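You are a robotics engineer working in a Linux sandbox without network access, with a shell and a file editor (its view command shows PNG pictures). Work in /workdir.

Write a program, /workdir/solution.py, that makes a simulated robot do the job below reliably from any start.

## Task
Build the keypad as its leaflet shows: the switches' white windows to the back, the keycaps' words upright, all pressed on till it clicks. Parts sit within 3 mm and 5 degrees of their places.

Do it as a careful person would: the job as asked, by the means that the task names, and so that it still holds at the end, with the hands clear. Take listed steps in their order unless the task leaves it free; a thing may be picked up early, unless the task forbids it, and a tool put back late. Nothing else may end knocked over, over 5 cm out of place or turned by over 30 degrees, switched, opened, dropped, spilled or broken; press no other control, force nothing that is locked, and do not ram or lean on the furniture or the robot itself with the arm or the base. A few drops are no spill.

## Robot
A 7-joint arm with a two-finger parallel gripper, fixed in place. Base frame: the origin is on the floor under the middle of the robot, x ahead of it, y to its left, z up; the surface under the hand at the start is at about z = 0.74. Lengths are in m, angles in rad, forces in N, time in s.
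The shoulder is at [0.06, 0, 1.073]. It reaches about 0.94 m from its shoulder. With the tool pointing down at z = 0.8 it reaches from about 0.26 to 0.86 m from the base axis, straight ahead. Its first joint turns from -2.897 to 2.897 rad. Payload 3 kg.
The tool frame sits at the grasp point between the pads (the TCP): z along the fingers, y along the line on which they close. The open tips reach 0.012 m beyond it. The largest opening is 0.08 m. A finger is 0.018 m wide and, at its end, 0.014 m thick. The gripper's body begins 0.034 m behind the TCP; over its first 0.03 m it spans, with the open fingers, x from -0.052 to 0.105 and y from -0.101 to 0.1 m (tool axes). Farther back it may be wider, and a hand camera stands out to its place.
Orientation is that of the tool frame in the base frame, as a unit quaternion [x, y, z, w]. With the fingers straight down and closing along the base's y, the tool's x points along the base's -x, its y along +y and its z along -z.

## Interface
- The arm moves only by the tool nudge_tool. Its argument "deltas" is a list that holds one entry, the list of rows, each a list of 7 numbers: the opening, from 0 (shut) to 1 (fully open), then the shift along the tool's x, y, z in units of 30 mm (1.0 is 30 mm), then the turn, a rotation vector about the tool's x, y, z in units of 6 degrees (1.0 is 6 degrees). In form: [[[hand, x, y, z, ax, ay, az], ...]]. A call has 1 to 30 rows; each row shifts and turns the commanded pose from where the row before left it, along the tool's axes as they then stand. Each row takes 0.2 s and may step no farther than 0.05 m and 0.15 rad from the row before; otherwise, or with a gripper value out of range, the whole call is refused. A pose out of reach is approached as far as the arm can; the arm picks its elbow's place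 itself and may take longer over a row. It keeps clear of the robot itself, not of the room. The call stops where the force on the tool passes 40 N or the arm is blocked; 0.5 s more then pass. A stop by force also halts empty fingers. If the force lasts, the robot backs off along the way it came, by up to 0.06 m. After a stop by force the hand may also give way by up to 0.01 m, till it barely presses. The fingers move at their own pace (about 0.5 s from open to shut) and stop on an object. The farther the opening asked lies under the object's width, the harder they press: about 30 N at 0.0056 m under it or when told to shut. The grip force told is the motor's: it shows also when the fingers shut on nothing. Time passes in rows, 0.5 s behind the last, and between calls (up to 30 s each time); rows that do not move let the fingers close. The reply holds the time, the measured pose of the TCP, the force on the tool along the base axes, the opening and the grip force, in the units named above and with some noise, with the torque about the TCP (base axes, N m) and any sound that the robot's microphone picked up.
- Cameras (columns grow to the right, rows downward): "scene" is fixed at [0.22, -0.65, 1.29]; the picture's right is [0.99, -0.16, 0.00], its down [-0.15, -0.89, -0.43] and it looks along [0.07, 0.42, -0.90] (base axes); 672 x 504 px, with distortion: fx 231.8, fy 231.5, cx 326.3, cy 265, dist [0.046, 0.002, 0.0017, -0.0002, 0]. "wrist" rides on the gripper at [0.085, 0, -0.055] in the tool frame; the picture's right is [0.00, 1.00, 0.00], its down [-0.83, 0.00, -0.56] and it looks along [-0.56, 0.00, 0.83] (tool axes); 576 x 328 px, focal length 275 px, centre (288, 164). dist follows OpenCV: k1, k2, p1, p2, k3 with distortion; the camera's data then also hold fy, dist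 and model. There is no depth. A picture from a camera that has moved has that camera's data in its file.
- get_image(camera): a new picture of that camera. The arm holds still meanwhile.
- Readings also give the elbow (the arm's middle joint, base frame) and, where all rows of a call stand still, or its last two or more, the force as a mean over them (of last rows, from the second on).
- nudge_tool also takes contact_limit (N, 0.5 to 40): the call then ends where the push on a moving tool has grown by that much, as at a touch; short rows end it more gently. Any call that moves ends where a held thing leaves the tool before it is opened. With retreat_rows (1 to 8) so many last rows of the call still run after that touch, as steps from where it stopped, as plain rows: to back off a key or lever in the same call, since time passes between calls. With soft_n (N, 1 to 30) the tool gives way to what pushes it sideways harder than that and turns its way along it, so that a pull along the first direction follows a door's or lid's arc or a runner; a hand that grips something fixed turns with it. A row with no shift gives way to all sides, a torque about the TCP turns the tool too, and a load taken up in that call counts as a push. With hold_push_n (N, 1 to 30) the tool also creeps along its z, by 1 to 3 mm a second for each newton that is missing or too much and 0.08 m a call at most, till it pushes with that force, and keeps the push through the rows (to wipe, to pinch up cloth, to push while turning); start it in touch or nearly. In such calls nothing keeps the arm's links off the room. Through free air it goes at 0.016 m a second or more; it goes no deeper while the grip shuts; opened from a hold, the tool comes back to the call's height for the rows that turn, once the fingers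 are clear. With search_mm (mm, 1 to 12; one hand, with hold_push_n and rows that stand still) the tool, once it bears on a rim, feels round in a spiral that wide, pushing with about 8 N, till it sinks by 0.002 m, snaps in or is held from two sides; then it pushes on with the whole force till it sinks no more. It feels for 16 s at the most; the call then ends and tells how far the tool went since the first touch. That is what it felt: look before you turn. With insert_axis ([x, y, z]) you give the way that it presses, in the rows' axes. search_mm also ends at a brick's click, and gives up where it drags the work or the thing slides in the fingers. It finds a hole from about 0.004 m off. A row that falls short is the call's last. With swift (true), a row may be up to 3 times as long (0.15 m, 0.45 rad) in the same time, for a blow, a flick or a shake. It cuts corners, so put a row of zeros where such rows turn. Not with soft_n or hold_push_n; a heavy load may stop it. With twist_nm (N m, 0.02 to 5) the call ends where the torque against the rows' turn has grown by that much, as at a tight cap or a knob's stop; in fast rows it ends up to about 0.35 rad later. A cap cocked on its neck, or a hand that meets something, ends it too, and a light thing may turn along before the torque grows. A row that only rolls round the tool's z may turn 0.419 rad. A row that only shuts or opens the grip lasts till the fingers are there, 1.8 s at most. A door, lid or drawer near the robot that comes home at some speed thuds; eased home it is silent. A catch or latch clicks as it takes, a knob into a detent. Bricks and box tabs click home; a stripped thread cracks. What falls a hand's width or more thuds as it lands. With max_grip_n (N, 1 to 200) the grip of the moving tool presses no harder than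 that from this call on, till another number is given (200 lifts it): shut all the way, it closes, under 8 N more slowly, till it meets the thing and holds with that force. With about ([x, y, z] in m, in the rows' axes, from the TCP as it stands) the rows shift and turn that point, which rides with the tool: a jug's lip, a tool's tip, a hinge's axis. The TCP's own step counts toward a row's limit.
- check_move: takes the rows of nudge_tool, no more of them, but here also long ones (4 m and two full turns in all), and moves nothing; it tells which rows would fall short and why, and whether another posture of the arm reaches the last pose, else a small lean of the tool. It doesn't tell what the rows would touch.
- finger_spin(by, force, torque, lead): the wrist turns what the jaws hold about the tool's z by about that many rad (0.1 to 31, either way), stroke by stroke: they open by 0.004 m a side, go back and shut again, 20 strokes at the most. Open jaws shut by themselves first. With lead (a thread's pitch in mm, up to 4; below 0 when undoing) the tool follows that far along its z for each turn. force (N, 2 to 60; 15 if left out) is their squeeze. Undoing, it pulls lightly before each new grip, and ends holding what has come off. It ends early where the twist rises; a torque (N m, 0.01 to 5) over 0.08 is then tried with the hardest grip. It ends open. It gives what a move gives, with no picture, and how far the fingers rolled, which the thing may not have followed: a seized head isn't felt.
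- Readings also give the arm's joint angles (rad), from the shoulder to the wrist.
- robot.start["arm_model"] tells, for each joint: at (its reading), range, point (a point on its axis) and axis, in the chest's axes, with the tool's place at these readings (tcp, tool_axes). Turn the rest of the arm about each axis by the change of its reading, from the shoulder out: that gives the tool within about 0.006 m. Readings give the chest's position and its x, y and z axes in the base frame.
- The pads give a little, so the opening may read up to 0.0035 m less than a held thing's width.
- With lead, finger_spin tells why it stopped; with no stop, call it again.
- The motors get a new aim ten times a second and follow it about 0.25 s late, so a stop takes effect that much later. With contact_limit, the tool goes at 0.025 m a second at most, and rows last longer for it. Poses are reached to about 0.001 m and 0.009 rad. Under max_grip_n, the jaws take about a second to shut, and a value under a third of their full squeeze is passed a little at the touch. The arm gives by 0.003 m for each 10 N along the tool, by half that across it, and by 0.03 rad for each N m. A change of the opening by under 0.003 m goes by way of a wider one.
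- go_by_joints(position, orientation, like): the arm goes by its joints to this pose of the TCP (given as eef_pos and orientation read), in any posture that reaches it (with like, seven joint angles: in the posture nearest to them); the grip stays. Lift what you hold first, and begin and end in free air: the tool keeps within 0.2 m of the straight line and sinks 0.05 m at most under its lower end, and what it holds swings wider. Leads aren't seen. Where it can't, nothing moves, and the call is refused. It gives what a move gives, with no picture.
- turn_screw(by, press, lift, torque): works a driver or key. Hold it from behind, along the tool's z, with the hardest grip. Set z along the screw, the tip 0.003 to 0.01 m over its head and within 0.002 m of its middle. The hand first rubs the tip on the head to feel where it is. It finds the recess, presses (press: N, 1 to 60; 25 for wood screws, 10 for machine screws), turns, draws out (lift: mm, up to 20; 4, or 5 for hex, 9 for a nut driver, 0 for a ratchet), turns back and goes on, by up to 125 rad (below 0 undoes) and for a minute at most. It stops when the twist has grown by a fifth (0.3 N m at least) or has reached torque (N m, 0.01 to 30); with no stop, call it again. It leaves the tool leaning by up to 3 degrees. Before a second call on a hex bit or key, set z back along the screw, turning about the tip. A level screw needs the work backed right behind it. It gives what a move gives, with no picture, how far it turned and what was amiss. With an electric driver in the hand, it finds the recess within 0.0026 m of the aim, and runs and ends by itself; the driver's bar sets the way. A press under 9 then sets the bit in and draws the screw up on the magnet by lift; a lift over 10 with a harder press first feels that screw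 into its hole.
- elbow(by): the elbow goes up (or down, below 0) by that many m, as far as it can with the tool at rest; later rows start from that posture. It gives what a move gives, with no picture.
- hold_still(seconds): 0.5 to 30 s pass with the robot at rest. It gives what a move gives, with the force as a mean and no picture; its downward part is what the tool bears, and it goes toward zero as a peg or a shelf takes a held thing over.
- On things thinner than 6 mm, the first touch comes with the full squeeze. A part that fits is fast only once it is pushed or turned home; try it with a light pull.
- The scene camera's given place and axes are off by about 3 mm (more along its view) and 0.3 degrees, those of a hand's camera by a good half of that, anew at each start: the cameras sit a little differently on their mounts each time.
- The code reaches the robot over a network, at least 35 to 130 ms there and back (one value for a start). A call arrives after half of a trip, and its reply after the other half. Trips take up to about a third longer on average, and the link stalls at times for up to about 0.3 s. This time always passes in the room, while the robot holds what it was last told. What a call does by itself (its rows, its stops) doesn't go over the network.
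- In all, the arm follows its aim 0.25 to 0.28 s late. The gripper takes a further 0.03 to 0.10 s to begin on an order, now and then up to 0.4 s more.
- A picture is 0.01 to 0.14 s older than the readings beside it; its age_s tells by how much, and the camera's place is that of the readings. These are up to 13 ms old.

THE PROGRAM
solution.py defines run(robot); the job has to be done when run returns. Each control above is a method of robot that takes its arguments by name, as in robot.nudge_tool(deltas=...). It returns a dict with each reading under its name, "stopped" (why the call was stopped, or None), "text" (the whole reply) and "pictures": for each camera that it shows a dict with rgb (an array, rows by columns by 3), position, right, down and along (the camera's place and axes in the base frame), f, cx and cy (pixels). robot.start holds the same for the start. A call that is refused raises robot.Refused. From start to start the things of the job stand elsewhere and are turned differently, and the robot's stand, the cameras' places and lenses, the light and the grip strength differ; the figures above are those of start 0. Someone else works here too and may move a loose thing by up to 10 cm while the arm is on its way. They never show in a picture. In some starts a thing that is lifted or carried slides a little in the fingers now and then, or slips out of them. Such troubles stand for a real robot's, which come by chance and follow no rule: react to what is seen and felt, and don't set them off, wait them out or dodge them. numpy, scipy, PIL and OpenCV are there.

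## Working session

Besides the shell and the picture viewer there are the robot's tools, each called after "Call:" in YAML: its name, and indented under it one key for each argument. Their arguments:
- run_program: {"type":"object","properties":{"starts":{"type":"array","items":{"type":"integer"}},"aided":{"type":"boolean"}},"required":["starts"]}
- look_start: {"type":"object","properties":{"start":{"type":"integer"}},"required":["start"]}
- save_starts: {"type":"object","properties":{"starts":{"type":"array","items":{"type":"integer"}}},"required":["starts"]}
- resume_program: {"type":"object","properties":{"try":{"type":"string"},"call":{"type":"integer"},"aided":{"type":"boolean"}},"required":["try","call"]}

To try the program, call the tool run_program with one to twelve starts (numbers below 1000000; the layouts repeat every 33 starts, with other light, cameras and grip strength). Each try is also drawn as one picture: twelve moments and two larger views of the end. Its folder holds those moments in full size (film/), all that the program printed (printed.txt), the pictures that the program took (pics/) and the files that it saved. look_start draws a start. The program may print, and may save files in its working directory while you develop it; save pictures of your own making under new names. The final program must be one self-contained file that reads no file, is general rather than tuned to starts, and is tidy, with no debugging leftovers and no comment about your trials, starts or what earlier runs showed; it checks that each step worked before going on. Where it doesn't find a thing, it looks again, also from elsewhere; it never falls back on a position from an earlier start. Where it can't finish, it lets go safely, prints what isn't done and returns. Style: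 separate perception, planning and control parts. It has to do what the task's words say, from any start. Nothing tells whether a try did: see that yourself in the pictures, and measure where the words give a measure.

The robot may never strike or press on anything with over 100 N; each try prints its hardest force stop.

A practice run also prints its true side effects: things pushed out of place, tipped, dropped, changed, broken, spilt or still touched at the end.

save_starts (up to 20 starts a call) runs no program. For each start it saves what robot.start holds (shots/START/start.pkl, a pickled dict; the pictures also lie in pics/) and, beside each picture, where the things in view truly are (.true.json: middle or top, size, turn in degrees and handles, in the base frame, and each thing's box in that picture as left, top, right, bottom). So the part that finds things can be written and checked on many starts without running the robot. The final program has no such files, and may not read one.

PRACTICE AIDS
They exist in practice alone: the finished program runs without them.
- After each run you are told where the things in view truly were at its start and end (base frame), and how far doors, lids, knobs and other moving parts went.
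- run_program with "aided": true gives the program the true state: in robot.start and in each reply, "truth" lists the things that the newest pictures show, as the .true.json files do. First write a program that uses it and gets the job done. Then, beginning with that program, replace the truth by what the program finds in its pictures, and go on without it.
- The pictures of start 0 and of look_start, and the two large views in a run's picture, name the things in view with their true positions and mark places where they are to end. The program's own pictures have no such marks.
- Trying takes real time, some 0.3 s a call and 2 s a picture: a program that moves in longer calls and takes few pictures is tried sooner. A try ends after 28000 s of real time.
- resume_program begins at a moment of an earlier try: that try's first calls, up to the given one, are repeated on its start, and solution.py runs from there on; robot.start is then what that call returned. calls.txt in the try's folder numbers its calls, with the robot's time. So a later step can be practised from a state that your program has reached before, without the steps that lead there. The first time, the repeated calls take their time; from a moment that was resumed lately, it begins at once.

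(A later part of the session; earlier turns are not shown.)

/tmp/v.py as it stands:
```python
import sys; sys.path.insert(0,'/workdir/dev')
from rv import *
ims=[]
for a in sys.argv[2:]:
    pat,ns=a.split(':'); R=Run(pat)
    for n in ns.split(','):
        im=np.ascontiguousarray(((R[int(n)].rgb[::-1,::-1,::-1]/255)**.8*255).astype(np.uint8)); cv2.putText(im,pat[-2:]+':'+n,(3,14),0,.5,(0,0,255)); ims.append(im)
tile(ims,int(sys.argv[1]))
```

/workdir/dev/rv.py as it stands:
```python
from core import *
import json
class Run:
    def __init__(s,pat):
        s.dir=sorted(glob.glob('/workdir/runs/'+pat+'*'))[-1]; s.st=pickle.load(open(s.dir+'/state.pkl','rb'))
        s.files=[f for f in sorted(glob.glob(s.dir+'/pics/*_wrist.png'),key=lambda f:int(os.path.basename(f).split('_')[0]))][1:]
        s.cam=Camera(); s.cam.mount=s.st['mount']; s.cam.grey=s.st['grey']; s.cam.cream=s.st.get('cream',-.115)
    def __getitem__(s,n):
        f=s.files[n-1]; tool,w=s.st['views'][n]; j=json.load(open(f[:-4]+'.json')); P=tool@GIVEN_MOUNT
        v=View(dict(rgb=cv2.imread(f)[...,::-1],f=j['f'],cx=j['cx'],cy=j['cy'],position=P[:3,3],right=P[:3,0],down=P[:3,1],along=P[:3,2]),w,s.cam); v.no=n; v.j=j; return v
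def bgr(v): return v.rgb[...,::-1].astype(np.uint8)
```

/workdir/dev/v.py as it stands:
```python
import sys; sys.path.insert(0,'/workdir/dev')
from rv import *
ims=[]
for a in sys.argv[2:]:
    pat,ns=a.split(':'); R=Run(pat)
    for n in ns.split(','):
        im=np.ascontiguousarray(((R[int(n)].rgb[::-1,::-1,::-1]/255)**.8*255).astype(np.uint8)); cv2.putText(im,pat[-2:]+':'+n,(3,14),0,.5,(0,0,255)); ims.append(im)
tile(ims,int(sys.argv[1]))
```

View /tmp/b.png

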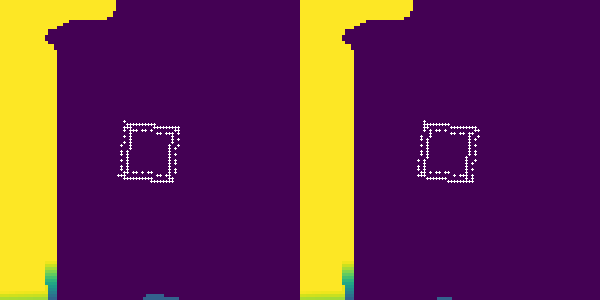

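View /tmp/a.png

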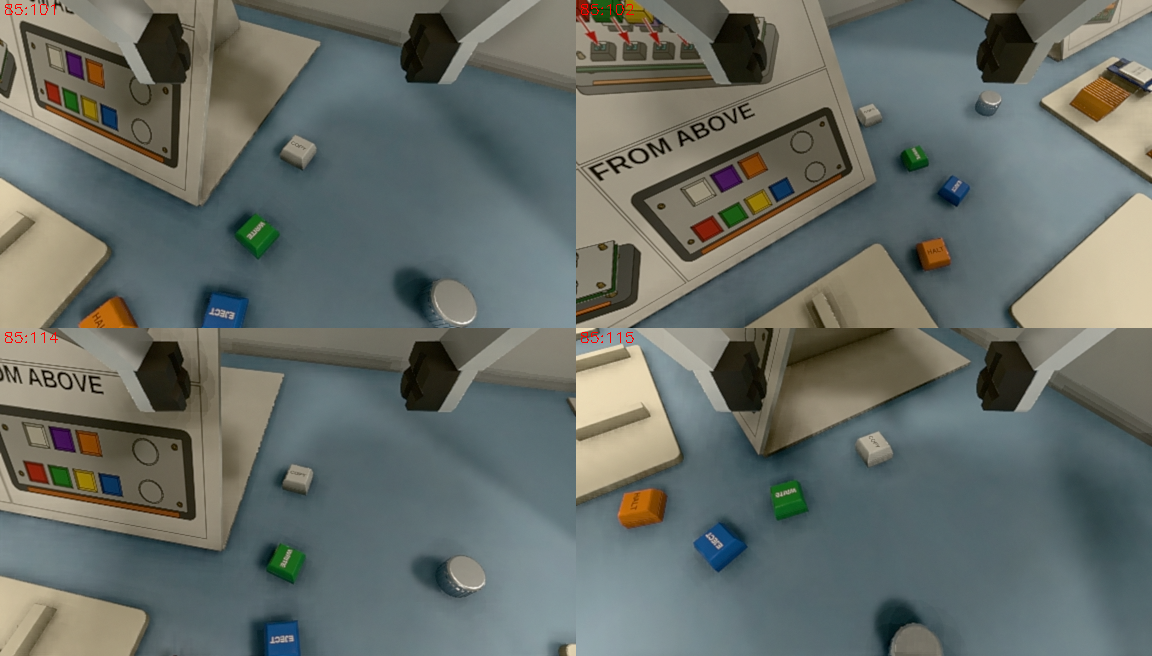

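```bash
cd /workdir; grep -c DRAG runs/03[4-9]_*/log.txt | grep -v ":0"; for f in $(grep -l DRAG runs/03[4-9]_*/log.txt); do echo == $f; grep -B3 -A6 DRAG $f | cut -c1-170 | head -24; done 2>/dev/null | head -90
```

```text
runs/035_start71/log.txt:3
runs/035_start75/log.txt:1
runs/035_start87/log.txt:2
runs/036_start71/log.txt:2
runs/036_start72/log.txt:1
runs/036_start80/log.txt:3
runs/036_start84/log.txt:1
runs/039_start71/log.txt:2
runs/039_start81/log.txt:1
runs/039_start83/log.txt:3
runs/039_start85/log.txt:11
== runs/035_start71/log.txt
[ 844 1953s p267]   STRAY lead [-54.    40.     2.99] found
[ 844 1953s p267]   NO GRASP
[ 844 1953s p267]   NO GRASP
[ 844 1953s p267]   DRAG
[ 846 1970s p267]    stopped stopped in row 9: the force on the tool changed by as much as was asked; the commanded pose now lies on the ro [0.5605, 0.4218, 0.7819] [1.3,
[ 847 1971s p267]    stopped stopped in row 2: the force on the tool changed by as much as was asked; the commanded pose now lies on the ro [0.5606, 0.4217, 0.782] [1.0, 
[ 851 1978s p268]   nothing at [563.83 433.62 758.42]
[ 855 1984s p270]   seen white keycap [269, 270] [482.4 351.1 751.4] yaw -123.4 tilt 113.6 edge 0.45 ov 0.85 word 0.00 0.00 belief -1.29
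[ 855 1984s p270]   nothing at [481.15 350.48 756.  ]
[ 858 1996s p271]   nothing at [762.76 396.05 756.  ]
--
[1035 2492s p354]   STRAY lead [-54.    39.     2.99] found
[1035 2492s p354]   NO GRASP
[1035 2492s p354]   NO GRASP
[1035 2492s p354]   DRAG
[1037 2506s p354]    stopped stopped in row 9: the force on the tool changed by as much as was asked; the commanded pose now lies on the ro [0.5671, 0.4158, 0.7797] [0.1,
[1038 2508s p354]    stopped stopped in row 3: the force on the tool changed by as much as was asked; the commanded pose now lies on the ro [0.5673, 0.4159, 0.7797] [1.0,
[1042 2514s p355]   nothing at [576.87 423.8  757.52]
[1046 2520s p357]   seen white keycap [356, 357] [482.  349.8 752.5] yaw -44.2 tilt 51.3 edge 0.44 ov 0.76 word 0.31 0.24 belief -1.46
[1046 2520s p357]   nothing at [481.15 350.48 756.  ]
[1048 2527s p358]   nothing at [762.76 396.05 756.  ]
--
[1352 3310s p496]   STRAY lead [-55.    42.    -0.02] found
[1352 3310s p496]   NO GRASP
== runs/035_start75/log.txt
[ 118  235s p45]   seen plate [44, 45] [ 808.9 -154.4  757.2] yaw -90.1 tilt 0.3 edge 0.92 ov 0.92  belief 3.37
[ 118  235s p45]   NO GRASP
[ 118  235s p45]   NO GRASP
[ 118  235s p45]   DRAG
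[ 120  251s p45]    stopped stopped in row 9: the force on the tool changed by as much as was asked; the commanded pose now lies on the ro [0.8294, -0.1581, 0.7701] [0.8,
[ 121  252s p45]    stopped stopped in row 4: the force on the tool changed by as much as was asked; the commanded pose now lies on the ro [0.8293, -0.1581, 0.7701] [0.6,
[ 127  264s p47]   seen plate [46, 47] [ 786.9 -149.3  756.8] yaw -90.4 tilt 0.3 edge 0.88 ov 0.81  belief 3.03
[ 127  264s p47]   grasp MOUNTS hold 0 r 0.742 twist -79 lean 0 pitch 0 askew 0 open 7.0 tip [ 0.  -3.2]
[ 129  271s p48]   fit pick [48] score 0.89 moved [-0.13 -0.15  0.17 -0.47 -0.23 -0.03]
[ 129  271s p48]   fit pick [46, 47, 48] score 0.87 moved [-0.1  -0.11  0.15 -0.36 -0.19 -0.01]
== runs/035_start87/log.txt
[ 101  178s p30]   seen plate [29, 30] [751.6 462.7 756.6] yaw -45.3 tilt 0.5 edge 0.90 ov 0.93  belief 3.23
[ 101  178s p30]   NO GRASP
[ 101  178s p30]   NO GRASP
[ 101  178s p30]   DRAG
[ 103  190s p30]    stopped stopped in row 10: the force on the tool changed by as much as was asked; the commanded pose now lies on the r [0.7666, 0.4725, 0.7712] [1.0, 
[ 104  192s p30]    stopped stopped in row 4: the force on the tool changed by as much as was asked; the commanded pose now lies on the ro [0.7664, 0.473, 0.7712] [-0.8, 
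[ 105  195s p30]    FORCE [0.7467, 0.4596, 0.7706] [1.7, 1.2, 9.1]
[ 110  203s p32]   seen plate [31, 32] [731.9 449.8 757. ] yaw -46.3 tilt 0.3 edge 0.92 ov 0.87  belief 3.25
[ 110  203s p32]   grasp MOUNTS hold 0 r 0.798 twist 99 lean 0 pitch 0 askew 0 open 21.0 tip [-12.   -2.6]
[ 113  216s p33]   fit pick [33] score 0.79 moved [ 0.4   0.2  -0.3  -0.33  0.12  0.03]
--
[ 862 1760s p197]   seen purple keycap [196, 197] [886.4 294.  744.9] yaw -16.6 tilt 0.0 edge 0.79 ov 0.91 word 0.86 0.17 belief 1.44
[ 862 1760s p197]   NO GRASP
[ 862 1760s p197]   NO GRASP
[ 862 1760s p197]   DRAG
[ 865 1774s p197]    stopped stopped in row 9: the force on the tool changed by as much as was asked; the commanded pose now lies on the ro [0.886, 0.2909, 0.7662] [0.0, 
[ 866 1776s p197]    stopped stopped in row 6: the force on the tool changed by as much as was asked; the commanded pose now lies on the ro [0.8874, 0.2924, 0.7662] [-0.4
[ 872 1786s p199]   seen purple keycap [198, 199] [869.6 301.5 745.3] yaw -16.8 tilt 0.0 edge 0.79 ov 0.92 word 0.90 0.23 belief 2.18
[ 872 1786s p199]   grasp rest 0 hold 0 r 0.863 twist -17 lean 30 pitch 30 askew 20 open 13.2 tip [ 5.2  -0.25]
[ 874 1795s p200]   fit pick [200] score 0.63 moved [ 0.26  0.49 -0.43  0.23  1.24  0.2 ]
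[ 874 1795s p200]   fit pick [198, 199, 200] score 0.69 moved [-0.1   0.07 -0.06  0.    0.    0.02]
== runs/036_start71/log.txt
[ 418  756s p96]   seen red keycap [95, 96] [835.3 388.3 745.2] yaw -108.3 tilt 0.0 edge 0.72 ov 0.75 word 0.82 0.23 belief 1.88
[ 418  756s p96]   NO GRASP
[ 418  756s p96]   NO GRASP
[ 418  756s p96]   DRAG
[ 420  767s p96]    stopped stopped in row 7: the force on the tool changed by as much as was asked; the commanded pose now lies on the ro [0.837, 0.3891, 0.7662] [0.1, -
[ 421  768s p96]    stopped stopped in row 5: the force on the tool changed by as much as was asked; the commanded pose now lies on the ro [0.837, 0.3891, 0.7662] [0.0, -
[ 427  785s p98]   seen red keycap [97, 98] [820.8 380.8 745.6] yaw -108.6 tilt 0.0 edge 0.68 ov 0.84 word 0.91 0.27 belief 2.15
[ 427  785s p98]   grasp rest 0 hold 0 r 0.850 twist 45 lean 30 pitch 30 askew 0 open 7.0 tip [-5.2  -0.25]
[ 429  793s p99]   fit pick [99] score 0.69 moved [ 0.05  0.05  0.03 -0.47 -0.89  0.41]
[ 429  793s p99]   fit pick [97, 98, 99] score 0.67 moved [-0.    0.02  0.05  0.   -0.    0.19]
--
[ 758 1445s p175]   STRAY lead [-56.2   40.    -6.01] found
[ 758 1445s p175]   NO GRASP
[ 758 1445s p175]   NO GRASP
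[ 758 1445s p175]   DRAG
[ 758 1445s p175] MISHAP the fingers cannot get at the knob [0.5609, 0.427, 0.8132] w 0.08 q [0.737, 0.686, -0.031, 1.773, 0.028, 0.684, 1.299]
[ 776 1479s p183]   fit follow_keypad [182, 183] score 0.61 moved [-0.19  0.03  0.   -0.    0.   -0.03]
[ 776 1479s p183] survey [176, 177, 178, 179, 180, 181] keypad [575.5 357.4 752. ] yaw -45.1 tilt 0.0 leaflet [  4. 252.   0.] yaw -0.0 tilt 0.0
[ 776 1479s p183] STEP back knob real 1348
[ 776 1479s p183]   fit fit_at_seat [182, 183] score 0.19 moved [-0.56  0.02  0.92 -7.35 -3.4   0.3 ]
[ 776 1479s p183]   INSEAT False
== runs/036_start72/log.txt
[ 412  760s p99]   seen red keycap [98, 99] [ 850.  -427.9  767.7] yaw 33.9 tilt 101.7 edge 0.57 ov 0.45 word 0.31 0.09 belief 1.58
[ 412  760s p99]   NO GRASP
[ 412  760s p99]   NO GRASP
[ 412  760s p99]   DRAG
[ 420  780s p101]   seen red keycap [100, 101] [ 867.8 -442.9  758.1] yaw 0.8 tilt 0.0 edge 0.58 ov 0.89 word 0.63 0.06 belief 0.63
[ 422  787s p102]   seen red keycap [100, 101, 102] [ 867.6 -441.1  759.8] yaw -179.2 tilt 0.0 edge 0.57 ov 0.35 word 0.55 0.08 belief 0.65
[ 424  794s p103]   seen red keycap [100, 101, 102, 103] [ 867.5 -441.1  759.8] yaw -179.2 tilt 0.0 edge 0.58 ov 0.50 word 0.55 0.05 belief 0.55
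[ 424  794s p103]   nothing at [ 832.42 -418.38  767.69]
[ 440  824s p111]   fit follow_keypad [110, 111] score 0.62 moved [-0.03 -0.06  0.   -0.    0.   -0.05]
```

```bash
cd /workdir; grep -n "STEP back knob" runs/039_start86/log.txt | head -3; awk '/STEP front knob/{f=1} f' runs/039_start86/log.txt | cut -c1-200 | head -90
```

```text
415:[ 858 1764s p216] STEP back knob real 1544
460:[ 987 2090s p273] STEP back knob real 1746
497:[1064 2279s p309] STEP back knob real 1861
[ 751 1518s p180] STEP front knob real 1337
[ 755 1528s p182]   seen knob [181, 182] [ 422.6 -152.4  747.4] yaw -78.2 tilt 0.0 edge 0.61 ov 0.79  belief 1.80
[ 755 1528s p182]   grasp MOUNTS hold 0 r 0.393 twist -55 lean 0 pitch 0 askew 0 open 7.0 tip [0. 3.]
[ 757 1534s p183]   fit pick [183] score 0.74 moved [ 0.47  0.05  0.21  0.45 -0.33  0.7 ]
[ 757 1534s p183]   share 0.37
[ 757 1534s p183]   fit pick [181, 182, 183] score 0.63 moved [-0.04  0.04  0.64  0.   -0.    3.27]
[ 761 1541s p183]   picked w 18.5 off [-0.29  0.    0.34]
[ 762 1544s p183]    stopped stopped in row 11: the held thing left the tool; the commanded pose is now the measured one [0.4942, -0.2397, 0.8349] [-0.4, -0.1, -0.6]
[ 762 1544s p183] MISHAP the arm was stopped on its way [0.4942, -0.2397, 0.8349] w 0.0 q [-0.332, 0.29, -0.161, 2.412, 0.096, 0.443, 1.524]
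[ 763 1546s p183]   let go [ 494.2 -239.7  834.9] yaw 59.9 tilt 179.7 F [-0.11  0.11 -0.21]
[ 781 1577s p191]   fit follow_keypad [190, 191] score 0.64 moved [ 0.09  0.15  0.   -0.    0.   -0.01]
[ 781 1577s p191] survey [184, 185, 186, 187, 188, 189] keypad [ 559.2 -155.3  752. ] yaw -90.0 tilt 0.0 leaflet [  2. 270.   0.] yaw -0.0 tilt 0.0
[ 781 1577s p191] STEP front knob real 1392
[ 781 1577s p191]   fit fit_at_seat [190, 191] score 0.20 moved [ 0.96 -1.68  2.55 -0.25 -4.55 -0.08]
[ 781 1577s p191]   INSEAT False
[ 783 1588s p192]   seen knob [190, 191, 192] [563.3 -96.9 764.8] yaw 171.8 tilt 57.9 edge 0.21 ov 0.39  belief -0.94
[ 783 1588s p192]   nothing at [ 557.42 -100.2   746.  ]
[ 783 1588s p192]   STRAY lead [-55.1   -1.8   -6.01] not found
[ 787 1600s p194]   seen knob [193, 194] [ 472.7 -235.4  749.3] yaw 4.2 tilt 0.0 edge 0.35 ov 0.57  belief 0.48
[ 789 1608s p195]   seen knob [193, 194, 195] [ 473.2 -236.1  745.9] yaw 11.8 tilt 0.0 edge 0.39 ov 0.58  belief 0.71
[ 791 1615s p196]   seen knob [193, 194, 195, 196] [ 472.9 -235.8  746.2] yaw 22.1 tilt 0.0 edge 0.38 ov 0.54  belief 0.65
[ 791 1615s p196]   grasp MOUNTS hold 0 r 0.475 twist 52 lean 0 pitch 0 askew 0 open 7.0 tip [0. 3.]
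[ 793 1626s p197]   fit pick [197] score 0.29 moved [-0.05 -0.42 -0.18  1.13 -0.21 -0.06]
[ 793 1626s p197]   share 0.38
[ 793 1626s p197]   fit pick [193, 194, 195, 196, 197] score 0.37 moved [ 0.03 -0.03 -0.33  0.   -0.   -0.9 ]
[ 796 1631s p197] MISHAP the fingers do not hold the knob as they should [0.4733, -0.2358, 0.7609] w 0.0237 q [-0.588, 0.459, 0.054, 2.435, -0.098, 0.25, -0.815]
[ 797 1632s p197]   let go [ 473.4 -235.8  760.9] yaw -158.9 tilt 180.0 F [-0.05  0.05  0.32]
[ 815 1660s p205]   fit follow_keypad [204, 205] score 0.55 moved [ 0.07 -0.26  0.    0.    0.    0.03]
[ 815 1660s p205] survey [198, 199, 200, 201, 202, 203] keypad [ 558.9 -155.4  752. ] yaw -90.0 tilt 0.0 leaflet [  2. 270.   0.] yaw -0.0 tilt 0.0
[ 815 1660s p205] STEP front knob real 1467
[ 815 1660s p205]   fit fit_at_seat [204, 205] score 0.21 moved [ 0.79 -1.77  3.58  0.36 -5.06  0.09]
[ 815 1660s p205]   INSEAT False
[ 817 1672s p206]   seen knob [204, 205, 206] [ 560.2 -112.   757.2] yaw -177.6 tilt 70.0 edge 0.00 ov 0.42  belief -2.18
[ 817 1672s p206]   nothing at [ 556.03 -127.78  746.  ]
[ 817 1672s p206]   STRAY lead [-27.6   -2.9   -6.01] not found
[ 821 1682s p208]   seen knob [207, 208] [ 474.2 -237.8  747.3] yaw -12.3 tilt 0.0 edge 0.39 ov 0.60  belief 0.68
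[ 823 1691s p209]   seen knob [207, 208, 209] [ 474.3 -237.8  745.8] yaw -35.6 tilt 0.0 edge 0.42 ov 0.58  belief 0.86
[ 825 1697s p210]   seen knob [207, 208, 209, 210] [ 471.5 -240.   751.6] yaw 148.6 tilt 32.1 edge 0.34 ov 0.50  belief -0.17
[ 825 1697s p210]   nothing at [ 479.36 -237.47  751.  ]
[ 830 1714s p212]   seen knob [211, 212] [ 616.2 -403.3  753.5] yaw -10.0 tilt 0.0 edge 0.69 ov 0.81  belief 2.21
[ 830 1714s p212]   grasp MOUNTS hold 0 r 0.687 twist 26 lean 0 pitch 0 askew 0 open 7.0 tip [0. 3.]
[ 832 1721s p213]   fit pick [213] score 0.71 moved [ 0.06  0.22  0.45 -0.25 -1.97  0.04]
[ 832 1721s p213]   share 0.64
[ 832 1721s p213]   fit pick [211, 212, 213] score 0.67 moved [-0.06  0.09  0.43 -0.   -0.   -1.84]
[ 836 1728s p213]   picked w 19.2 off [-0.35  0.   -0.11]
[ 838 1733s p214]   fit follow_keypad [214] score 0.68 moved [ 0.6   0.19  0.    0.   -0.    0.04]
[ 838 1733s p214]   fit regard_held [214] score 0.69 moved [-2.19 -0.06 -0.    0.    0.03 -0.  ]
[ 850 1748s p214]   creep 0.8,-0.3,11.7(-0,-0,5.0) 0.8,-0.2,11.7(-0,-0,5.2) 0.8,-0.2,11.7(-0,-0,5.0) 1.4,-0.2,11.1(1,-1,6.5) 1.3,0.0,11.1(1,-0,6.4)
[ 851 1751s p214]    HEARD snap [0.5428, -0.2014, 0.7953]
[ 851 1751s p214]    SEARCH [0.5428, -0.2014, 0.7953] [0.0, 1.1, -0.1] the tool went since the first touch: [0.0002, 0.0023, -0.0099] | heard: snap | stopped in row 3: it sank and bears again, or is h
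[ 851 1751s p214]   let go [ 542.8 -201.4  795.3] yaw 60.3 tilt 179.9 F [-0.46  1.52  2.89]
[ 858 1764s p216]   fit follow_keypad [215, 216] score 0.57 moved [-0.84 -0.02  0.   -0.    0.   -0.15]
[ 858 1764s p216]   fit fit_at_seat [215, 216] score 0.75 moved [ 0.48 -0.18  0.5   0.05 -0.67 -0.26]
[ 858 1764s p216]   seated front knob 0.5 ov 0.84 kp [ 559.1 -155.1  752. ] yaw -90.1 tilt 0.0
[ 858 1764s p216] STEP back knob real 1544
[ 863 1783s p218]   seen knob [217, 218] [ 690.4 -549.   753.3] yaw -9.4 tilt 0.0 edge 0.32 ov 0.74  belief 0.35
[ 865 1788s p219]   seen knob [217, 218, 219] [ 690.4 -549.9  753.7] yaw -18.8 tilt 0.0 edge 0.34 ov 0.70  belief 0.45
[ 867 1795s p220]   seen knob [217, 218, 219, 220] [ 690.  -549.7  753.4] yaw -1.4 tilt 0.0 edge 0.30 ov 0.64  belief 0.24
[ 867 1795s p220]   nothing at [ 705.53 -554.57  746.  ]
[ 869 1803s p221]   nothing at [631.46 -11.07 756.  ]
[ 873 1812s p223]   seen knob [222, 223] [ 621.6 -543.6  762.3] yaw -86.7 tilt 34.3 edge 0.33 ov 0.61  belief -0.21
[ 873 1812s p223]   nothing at [ 628.53 -554.47  746.  ]
[ 887 1838s p230]   fit follow_keypad [229, 230] score 0.54 moved [ 0.16 -0.08  0.   -0.    0.    0.07]
[ 887 1838s p230] survey [224, 225, 226, 227, 228] keypad [ 559.  -155.3  752. ] yaw -90.0 tilt 0.0 leaflet [  2. 270.   0.] yaw -0.0 tilt 0.0
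[ 891 1851s p232]   seen knob [231, 232] [ 474.4 -237.8  746.5] yaw 12.7 tilt 0.0 edge 0.42 ov 0.58  belief 0.83
[ 893 1859s p233]   seen knob [231, 232, 233] [ 473.8 -237.4  746.5] yaw 3.7 tilt 0.0 edge 0.41 ov 0.55  belief 0.80
[ 895 1866s p234]   seen knob [231, 232, 233, 234] [ 473.1 -238.2  747.4] yaw -9.4 tilt 0.0 edge 0.35 ov 0.53  belief 0.50
[ 895 1866s p234]   nothing at [ 477.16 -237.46  756.  ]
[ 901 1883s p236]   seen knob [235, 236] [ 539.3 -545.6  758.9] yaw 175.1 tilt 126.1 edge 0.44 ov 0.32  belief 0.43
[ 903 1892s p237]   seen knob [235, 236, 237] [ 539.  -548.6  756.1] yaw 176.4 tilt 74.5 edge 0.37 ov 0.40  belief -0.02
[ 903 1892s p237]   nothing at [ 553.73 -554.37  756.  ]
[ 908 1904s p239]   seen knob [238, 239] [ 623.4 -549.   756.9] yaw -3.0 tilt 0.0 edge 0.27 ov 0.73  belief 0.10
[ 910 1909s p240]   seen knob [238, 239, 240] [ 621.3 -546.1  761. ] yaw 5.3 tilt 0.0 edge 0.26 ov 0.66  belief 0.06
[ 912 1916s p241]   seen knob [238, 239, 240, 241] [ 621.4 -546.1  761.1] yaw 7.0 tilt 0.0 edge 0.26 ov 0.67  belief 0.07
[ 912 1916s p241]   nothing at [ 628.53 -554.47  756.  ]
[ 917 1929s p243]   seen knob [242, 243] [ 693.3 -546.8  760. ] yaw -1.5 tilt 39.4 edge 0.39 ov 0.66  belief 0.14
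[ 919 1934s p244]   seen knob [242, 243, 244] [ 693.5 -546.7  760.4] yaw -19.4 tilt 43.6 edge 0.34 ov 0.62  belief -0.16
[ 919 1934s p244]   nothing at [ 705.54 -550.17  751.  ]
[ 923 1942s p246]   seen knob [245, 246] [ 831.3 -538.9  758. ] yaw -162.6 tilt 48.7 edge 0.29 ov 0.95  belief -0.47
[ 923 1942s p246]   nothing at [ 828.76 -534.94  751.  ]
[ 941 1973s p254]   fit follow_keypad [253, 254] score 0.54 moved [-0.03  0.08  0.   -0.    0.    0.02]
[ 941 1973s p254] survey [247, 248, 249, 250, 251, 252] keypad [ 559.1 -155.3  752. ] yaw -90.0 tilt 0.0 leaflet [  2. 270.   0.] yaw -0.0 tilt 0.0
[ 943 1984s p255]   seen knob [253, 254, 255] [ 568.7 -174.1  786.3] yaw 95.9 tilt 29.9 edge 0.26 ov 0.50  belief -0.62
[ 943 1984s p255]   nothing at [ 566.08 -174.98  797.  ]
[ 943 1984s p255]   STRAY lead [19.7   7.   44.99] not found
[ 946 1990s p256]   seen knob [253, 254, 256] [556.2 -93.  765.5] yaw 52.9 tilt 39.5 edge 0.24 ov 0.25  belief -0.77
[ 946 1990s p256]   nothing at [559.52 -78.17 749.  ]
[ 946 1990s p256]   STRAY lead [-77.1    0.4   -3.01] not found
[ 950 2001s p258]   seen knob [257, 258] [ 474.3 -237.9  746.8] yaw 2.6 tilt 0.0 edge 0.40 ov 0.55  belief 0.74
[ 952 2009s p259]   seen knob [257, 258, 259] [ 474.4 -237.9  746.3] yaw 15.3 tilt 0.0 edge 0.43 ov 0.56  belief 0.92
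```

```bash
cd /workdir/dev; python v.py 2 039_start86:193,194,195,196,207,208 ; awk '/STEP back knob/{f=1} f' ../runs/039_start86/log.txt | grep -v "nothing at\|follow_keypad" | tail -n +25 | cut -c1-170 | head -70
```

```text
[ 954 2016s p260]   seen knob [257, 258, 259, 260] [ 474.  -237.7  750.1] yaw 1.3 tilt 0.0 edge 0.32 ov 0.53  belief 0.35
[ 959 2028s p262]   seen knob [261, 262] [238.5  19.1 755.7] yaw 66.7 tilt 141.0 edge 0.28 ov -0.14  belief -0.55
[ 965 2045s p264]   seen knob [263, 264] [217.1 285.1 756.2] yaw 4.7 tilt 0.0 edge 0.08 ov 0.90  belief -0.85
[ 967 2052s p265] MISHAP there is no free way for the arm [0.2768, 0.3731, 0.8132] w 0.0797 q [1.292, 0.232, -0.215, 2.613, 0.155, 0.304, 0.834]
[ 987 2090s p273] survey [266, 267, 268, 269, 270, 271] keypad [ 559.  -155.3  752. ] yaw -90.1 tilt 0.0 leaflet [  2. 270.   0.] yaw -0.0 tilt 0.0
[ 987 2090s p273] STEP back knob real 1746
[ 987 2090s p273]   fit fit_at_seat [272, 273] score 0.21 moved [-1.53  0.06  2.68 -4.37 -7.28  0.01]
[ 987 2090s p273]   INSEAT False
[ 989 2101s p274]   seen knob [272, 273, 274] [ 663.5 -113.1  752.4] yaw -173.0 tilt 71.2 edge 0.03 ov 0.28  belief -2.00
[ 989 2101s p274]   STRAY lead [ 3.2  69.7   2.99] not found
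[ 991 2106s p275]   seen knob [272, 273, 275] [ 559.6 -112.3  755.7] yaw -179.4 tilt 67.8 edge 0.00 ov 0.38  belief -2.18
[ 991 2106s p275]   STRAY lead [-28.7   -5.1   -6.01] not found
[ 995 2116s p277]   seen knob [276, 277] [ 474.5 -237.9  746.7] yaw 5.7 tilt 0.0 edge 0.41 ov 0.59  belief 0.78
[ 997 2124s p278]   seen knob [276, 277, 278] [ 474.5 -238.   746.4] yaw -136.5 tilt 0.0 edge 0.40 ov 0.58  belief 0.76
[ 999 2131s p279]   seen knob [276, 277, 278, 279] [ 474.4 -236.9  751.1] yaw 20.5 tilt 0.0 edge 0.29 ov 0.52  belief 0.22
[1004 2147s p281]   seen knob [280, 281] [ 695.9 -547.3  757.9] yaw -107.2 tilt 39.6 edge 0.39 ov 0.55  belief 0.14
[1006 2152s p282]   seen knob [280, 281, 282] [ 693.6 -546.2  760.9] yaw -120.4 tilt 42.2 edge 0.35 ov 0.57  belief -0.10
[1012 2166s p285]   seen knob [284, 285] [ 621.5 -544.1  762. ] yaw -33.6 tilt 32.1 edge 0.37 ov 0.62  belief -0.01
[1032 2199s p294] survey [287, 288, 289, 290, 291, 292] keypad [ 559.1 -155.3  752. ] yaw -90.1 tilt 0.0 leaflet [  2. 270.   0.] yaw -0.0 tilt 0.0
[1034 2210s p295]   seen knob [293, 294, 295] [ 562.  -187.5  761.5] yaw 0.8 tilt 0.0 edge 0.23 ov 0.43  belief -0.11
[1034 2210s p295]   STRAY lead [28.5  -7.3  20.99] not found
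[1036 2214s p296]   seen knob [293, 294, 296] [561.2 -98.5 757.5] yaw -170.8 tilt 90.0 edge 0.00 ov 0.18  belief -2.18
[1036 2214s p296]   STRAY lead [-81.5   -1.8   -6.01] not found
[1040 2225s p298]   seen knob [297, 298] [ 473.4 -236.3  750.4] yaw 11.9 tilt 0.0 edge 0.35 ov 0.52  belief 0.48
[1042 2234s p299]   seen knob [297, 298, 299] [ 474.2 -237.9  746.3] yaw 11.6 tilt 0.0 edge 0.38 ov 0.57  belief 0.63
[1044 2240s p300]   seen knob [297, 298, 299, 300] [ 473.7 -237.7  746.3] yaw -0.7 tilt 0.0 edge 0.38 ov 0.54  belief 0.64
[1044 2240s p300]   grasp MOUNTS hold 0 r 0.477 twist 29 lean 0 pitch 0 askew 0 open 7.0 tip [0. 3.]
[1046 2250s p301]   fit pick [301] score 0.30 moved [-0.02  0.69 -0.49  2.71  0.04 -0.21]
[1046 2250s p301]   share 0.17
[1046 2250s p301] MISHAP the knob is no longer as it was seen [0.4735, -0.237, 0.7892] w 0.0268 q [-0.454, 0.377, -0.054, 2.454, 0.073, 0.311, -0.562]
[1064 2279s p309] survey [302, 303, 304, 305, 306, 307] keypad [ 559.  -155.3  752. ] yaw -90.1 tilt 0.0 leaflet [  2. 270.   0.] yaw -0.0 tilt 0.0
[1064 2279s p309] STEP back knob real 1861
[1064 2279s p309]   fit fit_at_seat [308, 309] score 0.20 moved [-1.32  0.11  2.22 -5.29 -6.96  0.54]
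[1064 2279s p309]   INSEAT False
[1066 2290s p310]   seen knob [308, 309, 310] [ 560.6 -187.6  765.1] yaw 14.1 tilt 0.0 edge 0.19 ov 0.25  belief -0.32
[1066 2290s p310]   STRAY lead [35.1  -9.5  -6.01] not found
[1068 2294s p311]   seen knob [308, 309, 311] [564.5 -92.  764.5] yaw 158.7 tilt 125.6 edge 0.44 ov 0.09  belief 0.42
[1070 2303s p312]   seen knob [308, 309, 311, 312] [566.5 -93.7 746.1] yaw 13.4 tilt 0.0 edge 0.71 ov -0.09  belief -0.07
[1070 2303s p312]   STRAY lead [-79.3   -1.8   -6.01] not found
[1074 2315s p314]   seen knob [313, 314] [ 474.4 -237.8  747.1] yaw -24.8 tilt 0.0 edge 0.42 ov 0.56  belief 0.84
[1076 2324s p315]   seen knob [313, 314, 315] [ 474.3 -237.8  746.5] yaw 10.7 tilt 0.0 edge 0.40 ov 0.56  belief 0.75
[1078 2330s p316]   seen knob [313, 314, 315, 316] [ 474.3 -237.8  746.4] yaw 11.6 tilt 0.0 edge 0.40 ov 0.53  belief 0.73
[1078 2330s p316]   grasp MOUNTS hold 0 r 0.478 twist 41 lean 0 pitch 0 askew 0 open 7.0 tip [0. 3.]
[1080 2340s p317]   fit pick [317] score 0.27 moved [ 0.06 -0.29  0.77  1.04 -0.07 -0.11]
[1080 2340s p317]   share 0.40
[1080 2340s p317]   fit pick [313, 314, 315, 316, 317] score 0.37 moved [ 0.04 -0.    0.13  0.    0.   -1.49]
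[1086 2348s p317] MISHAP the fingers do not hold the knob as they should [0.4749, -0.2383, 0.7614] w 0.0231 q [-0.541, 0.461, 0.016, 2.428, -0.016, 0.255, -0.686]
[1087 2349s p317]   let go [ 474.9 -238.3  761.4] yaw -170.1 tilt 179.8 F [0.01 0.21 0.13]
[1105 2377s p325] survey [318, 319, 320, 321, 322, 323] keypad [ 559.  -155.4  752. ] yaw -90.1 tilt 0.0 leaflet [  2. 270.   0.] yaw -0.0 tilt 0.0
[1105 2377s p325] STEP back knob real 1922
[1105 2377s p325]   fit fit_at_seat [324, 325] score 0.23 moved [-1.79  0.2   2.58 -6.07 -6.14  0.18]
[1105 2377s p325]   INSEAT False
[1107 2390s p326]   seen knob [324, 325, 326] [ 559.  -188.2  760. ] yaw -2.4 tilt 0.0 edge 0.00 ov 0.37  belief -1.25
[1107 2390s p326]   STRAY lead [34.   -8.4  -6.01] not found
[1109 2394s p327]   seen knob [324, 325, 327] [ 558.2 -118.7  765.6] yaw 158.1 tilt 56.8 edge 0.30 ov 0.42  belief -0.42
[1109 2394s p327]   STRAY lead [-24.3   -1.8   -6.01] not found
[1113 2405s p329]   seen knob [328, 329] [ 475.  -240.2  747. ] yaw -0.7 tilt 0.0 edge 0.41 ov 0.57  belief 0.80
[1115 2413s p330]   seen knob [328, 329, 330] [ 475.2 -240.5  746.5] yaw -55.6 tilt 0.0 edge 0.42 ov 0.58  belief 0.85
[1117 2420s p331]   seen knob [328, 329, 330, 331] [ 474.3 -240.2  747.1] yaw 6.2 tilt 0.0 edge 0.39 ov 0.54  belief 0.69
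[1117 2420s p331]   grasp MOUNTS hold 5 r 0.479 twist 6 lean 0 pitch 0 askew 0 open 7.0 tip [0. 3.]
[1119 2431s p332]   fit pick [332] score 0.34 moved [-0.02  0.04 -0.1  -0.72 -0.37  0.25]
[1119 2431s p332]   share 0.22
[1119 2431s p332]   fit pick [328, 329, 330, 331, 332] score 0.38 moved [-0.17  0.05 -0.17  0.   -0.   -3.63]
[1125 2440s p332]   picked w 18.7 off [ 0.03  0.   -0.3 ]
[1128 2448s p333]   fit regard_held [333] score 0.21 moved [-0.32 -0.01  0.    0.    0.   -0.  ]
[1131 2463s p333]    stopped stopped in row 10: the force on the tool changed by as much as was asked; the commanded pose now lies on the r [0.4096, -0.3353, 0.7631] [0.3
[1132 2464s p333]    stopped stopped in row 4: the force on the tool changed by as much as was asked; the commanded pose now lies on the ro [0.4094, -0.3353, 0.7628] [-0.
[1132 2464s p333]   let go [ 409.4 -335.3  762.8] yaw 60.1 tilt 179.8 F [-0.3  0.5 -0.3]
[1138 2475s p335]   seen knob [334, 335] [ 408.9 -335.   747.9] yaw -81.4 tilt 0.0 edge 0.37 ov 0.55  belief 0.60
[1140 2484s p336]   seen knob [334, 335, 336] [ 407.9 -337.3  747.4] yaw 1.3 tilt 0.0 edge 0.45 ov 0.47  belief 0.98
```

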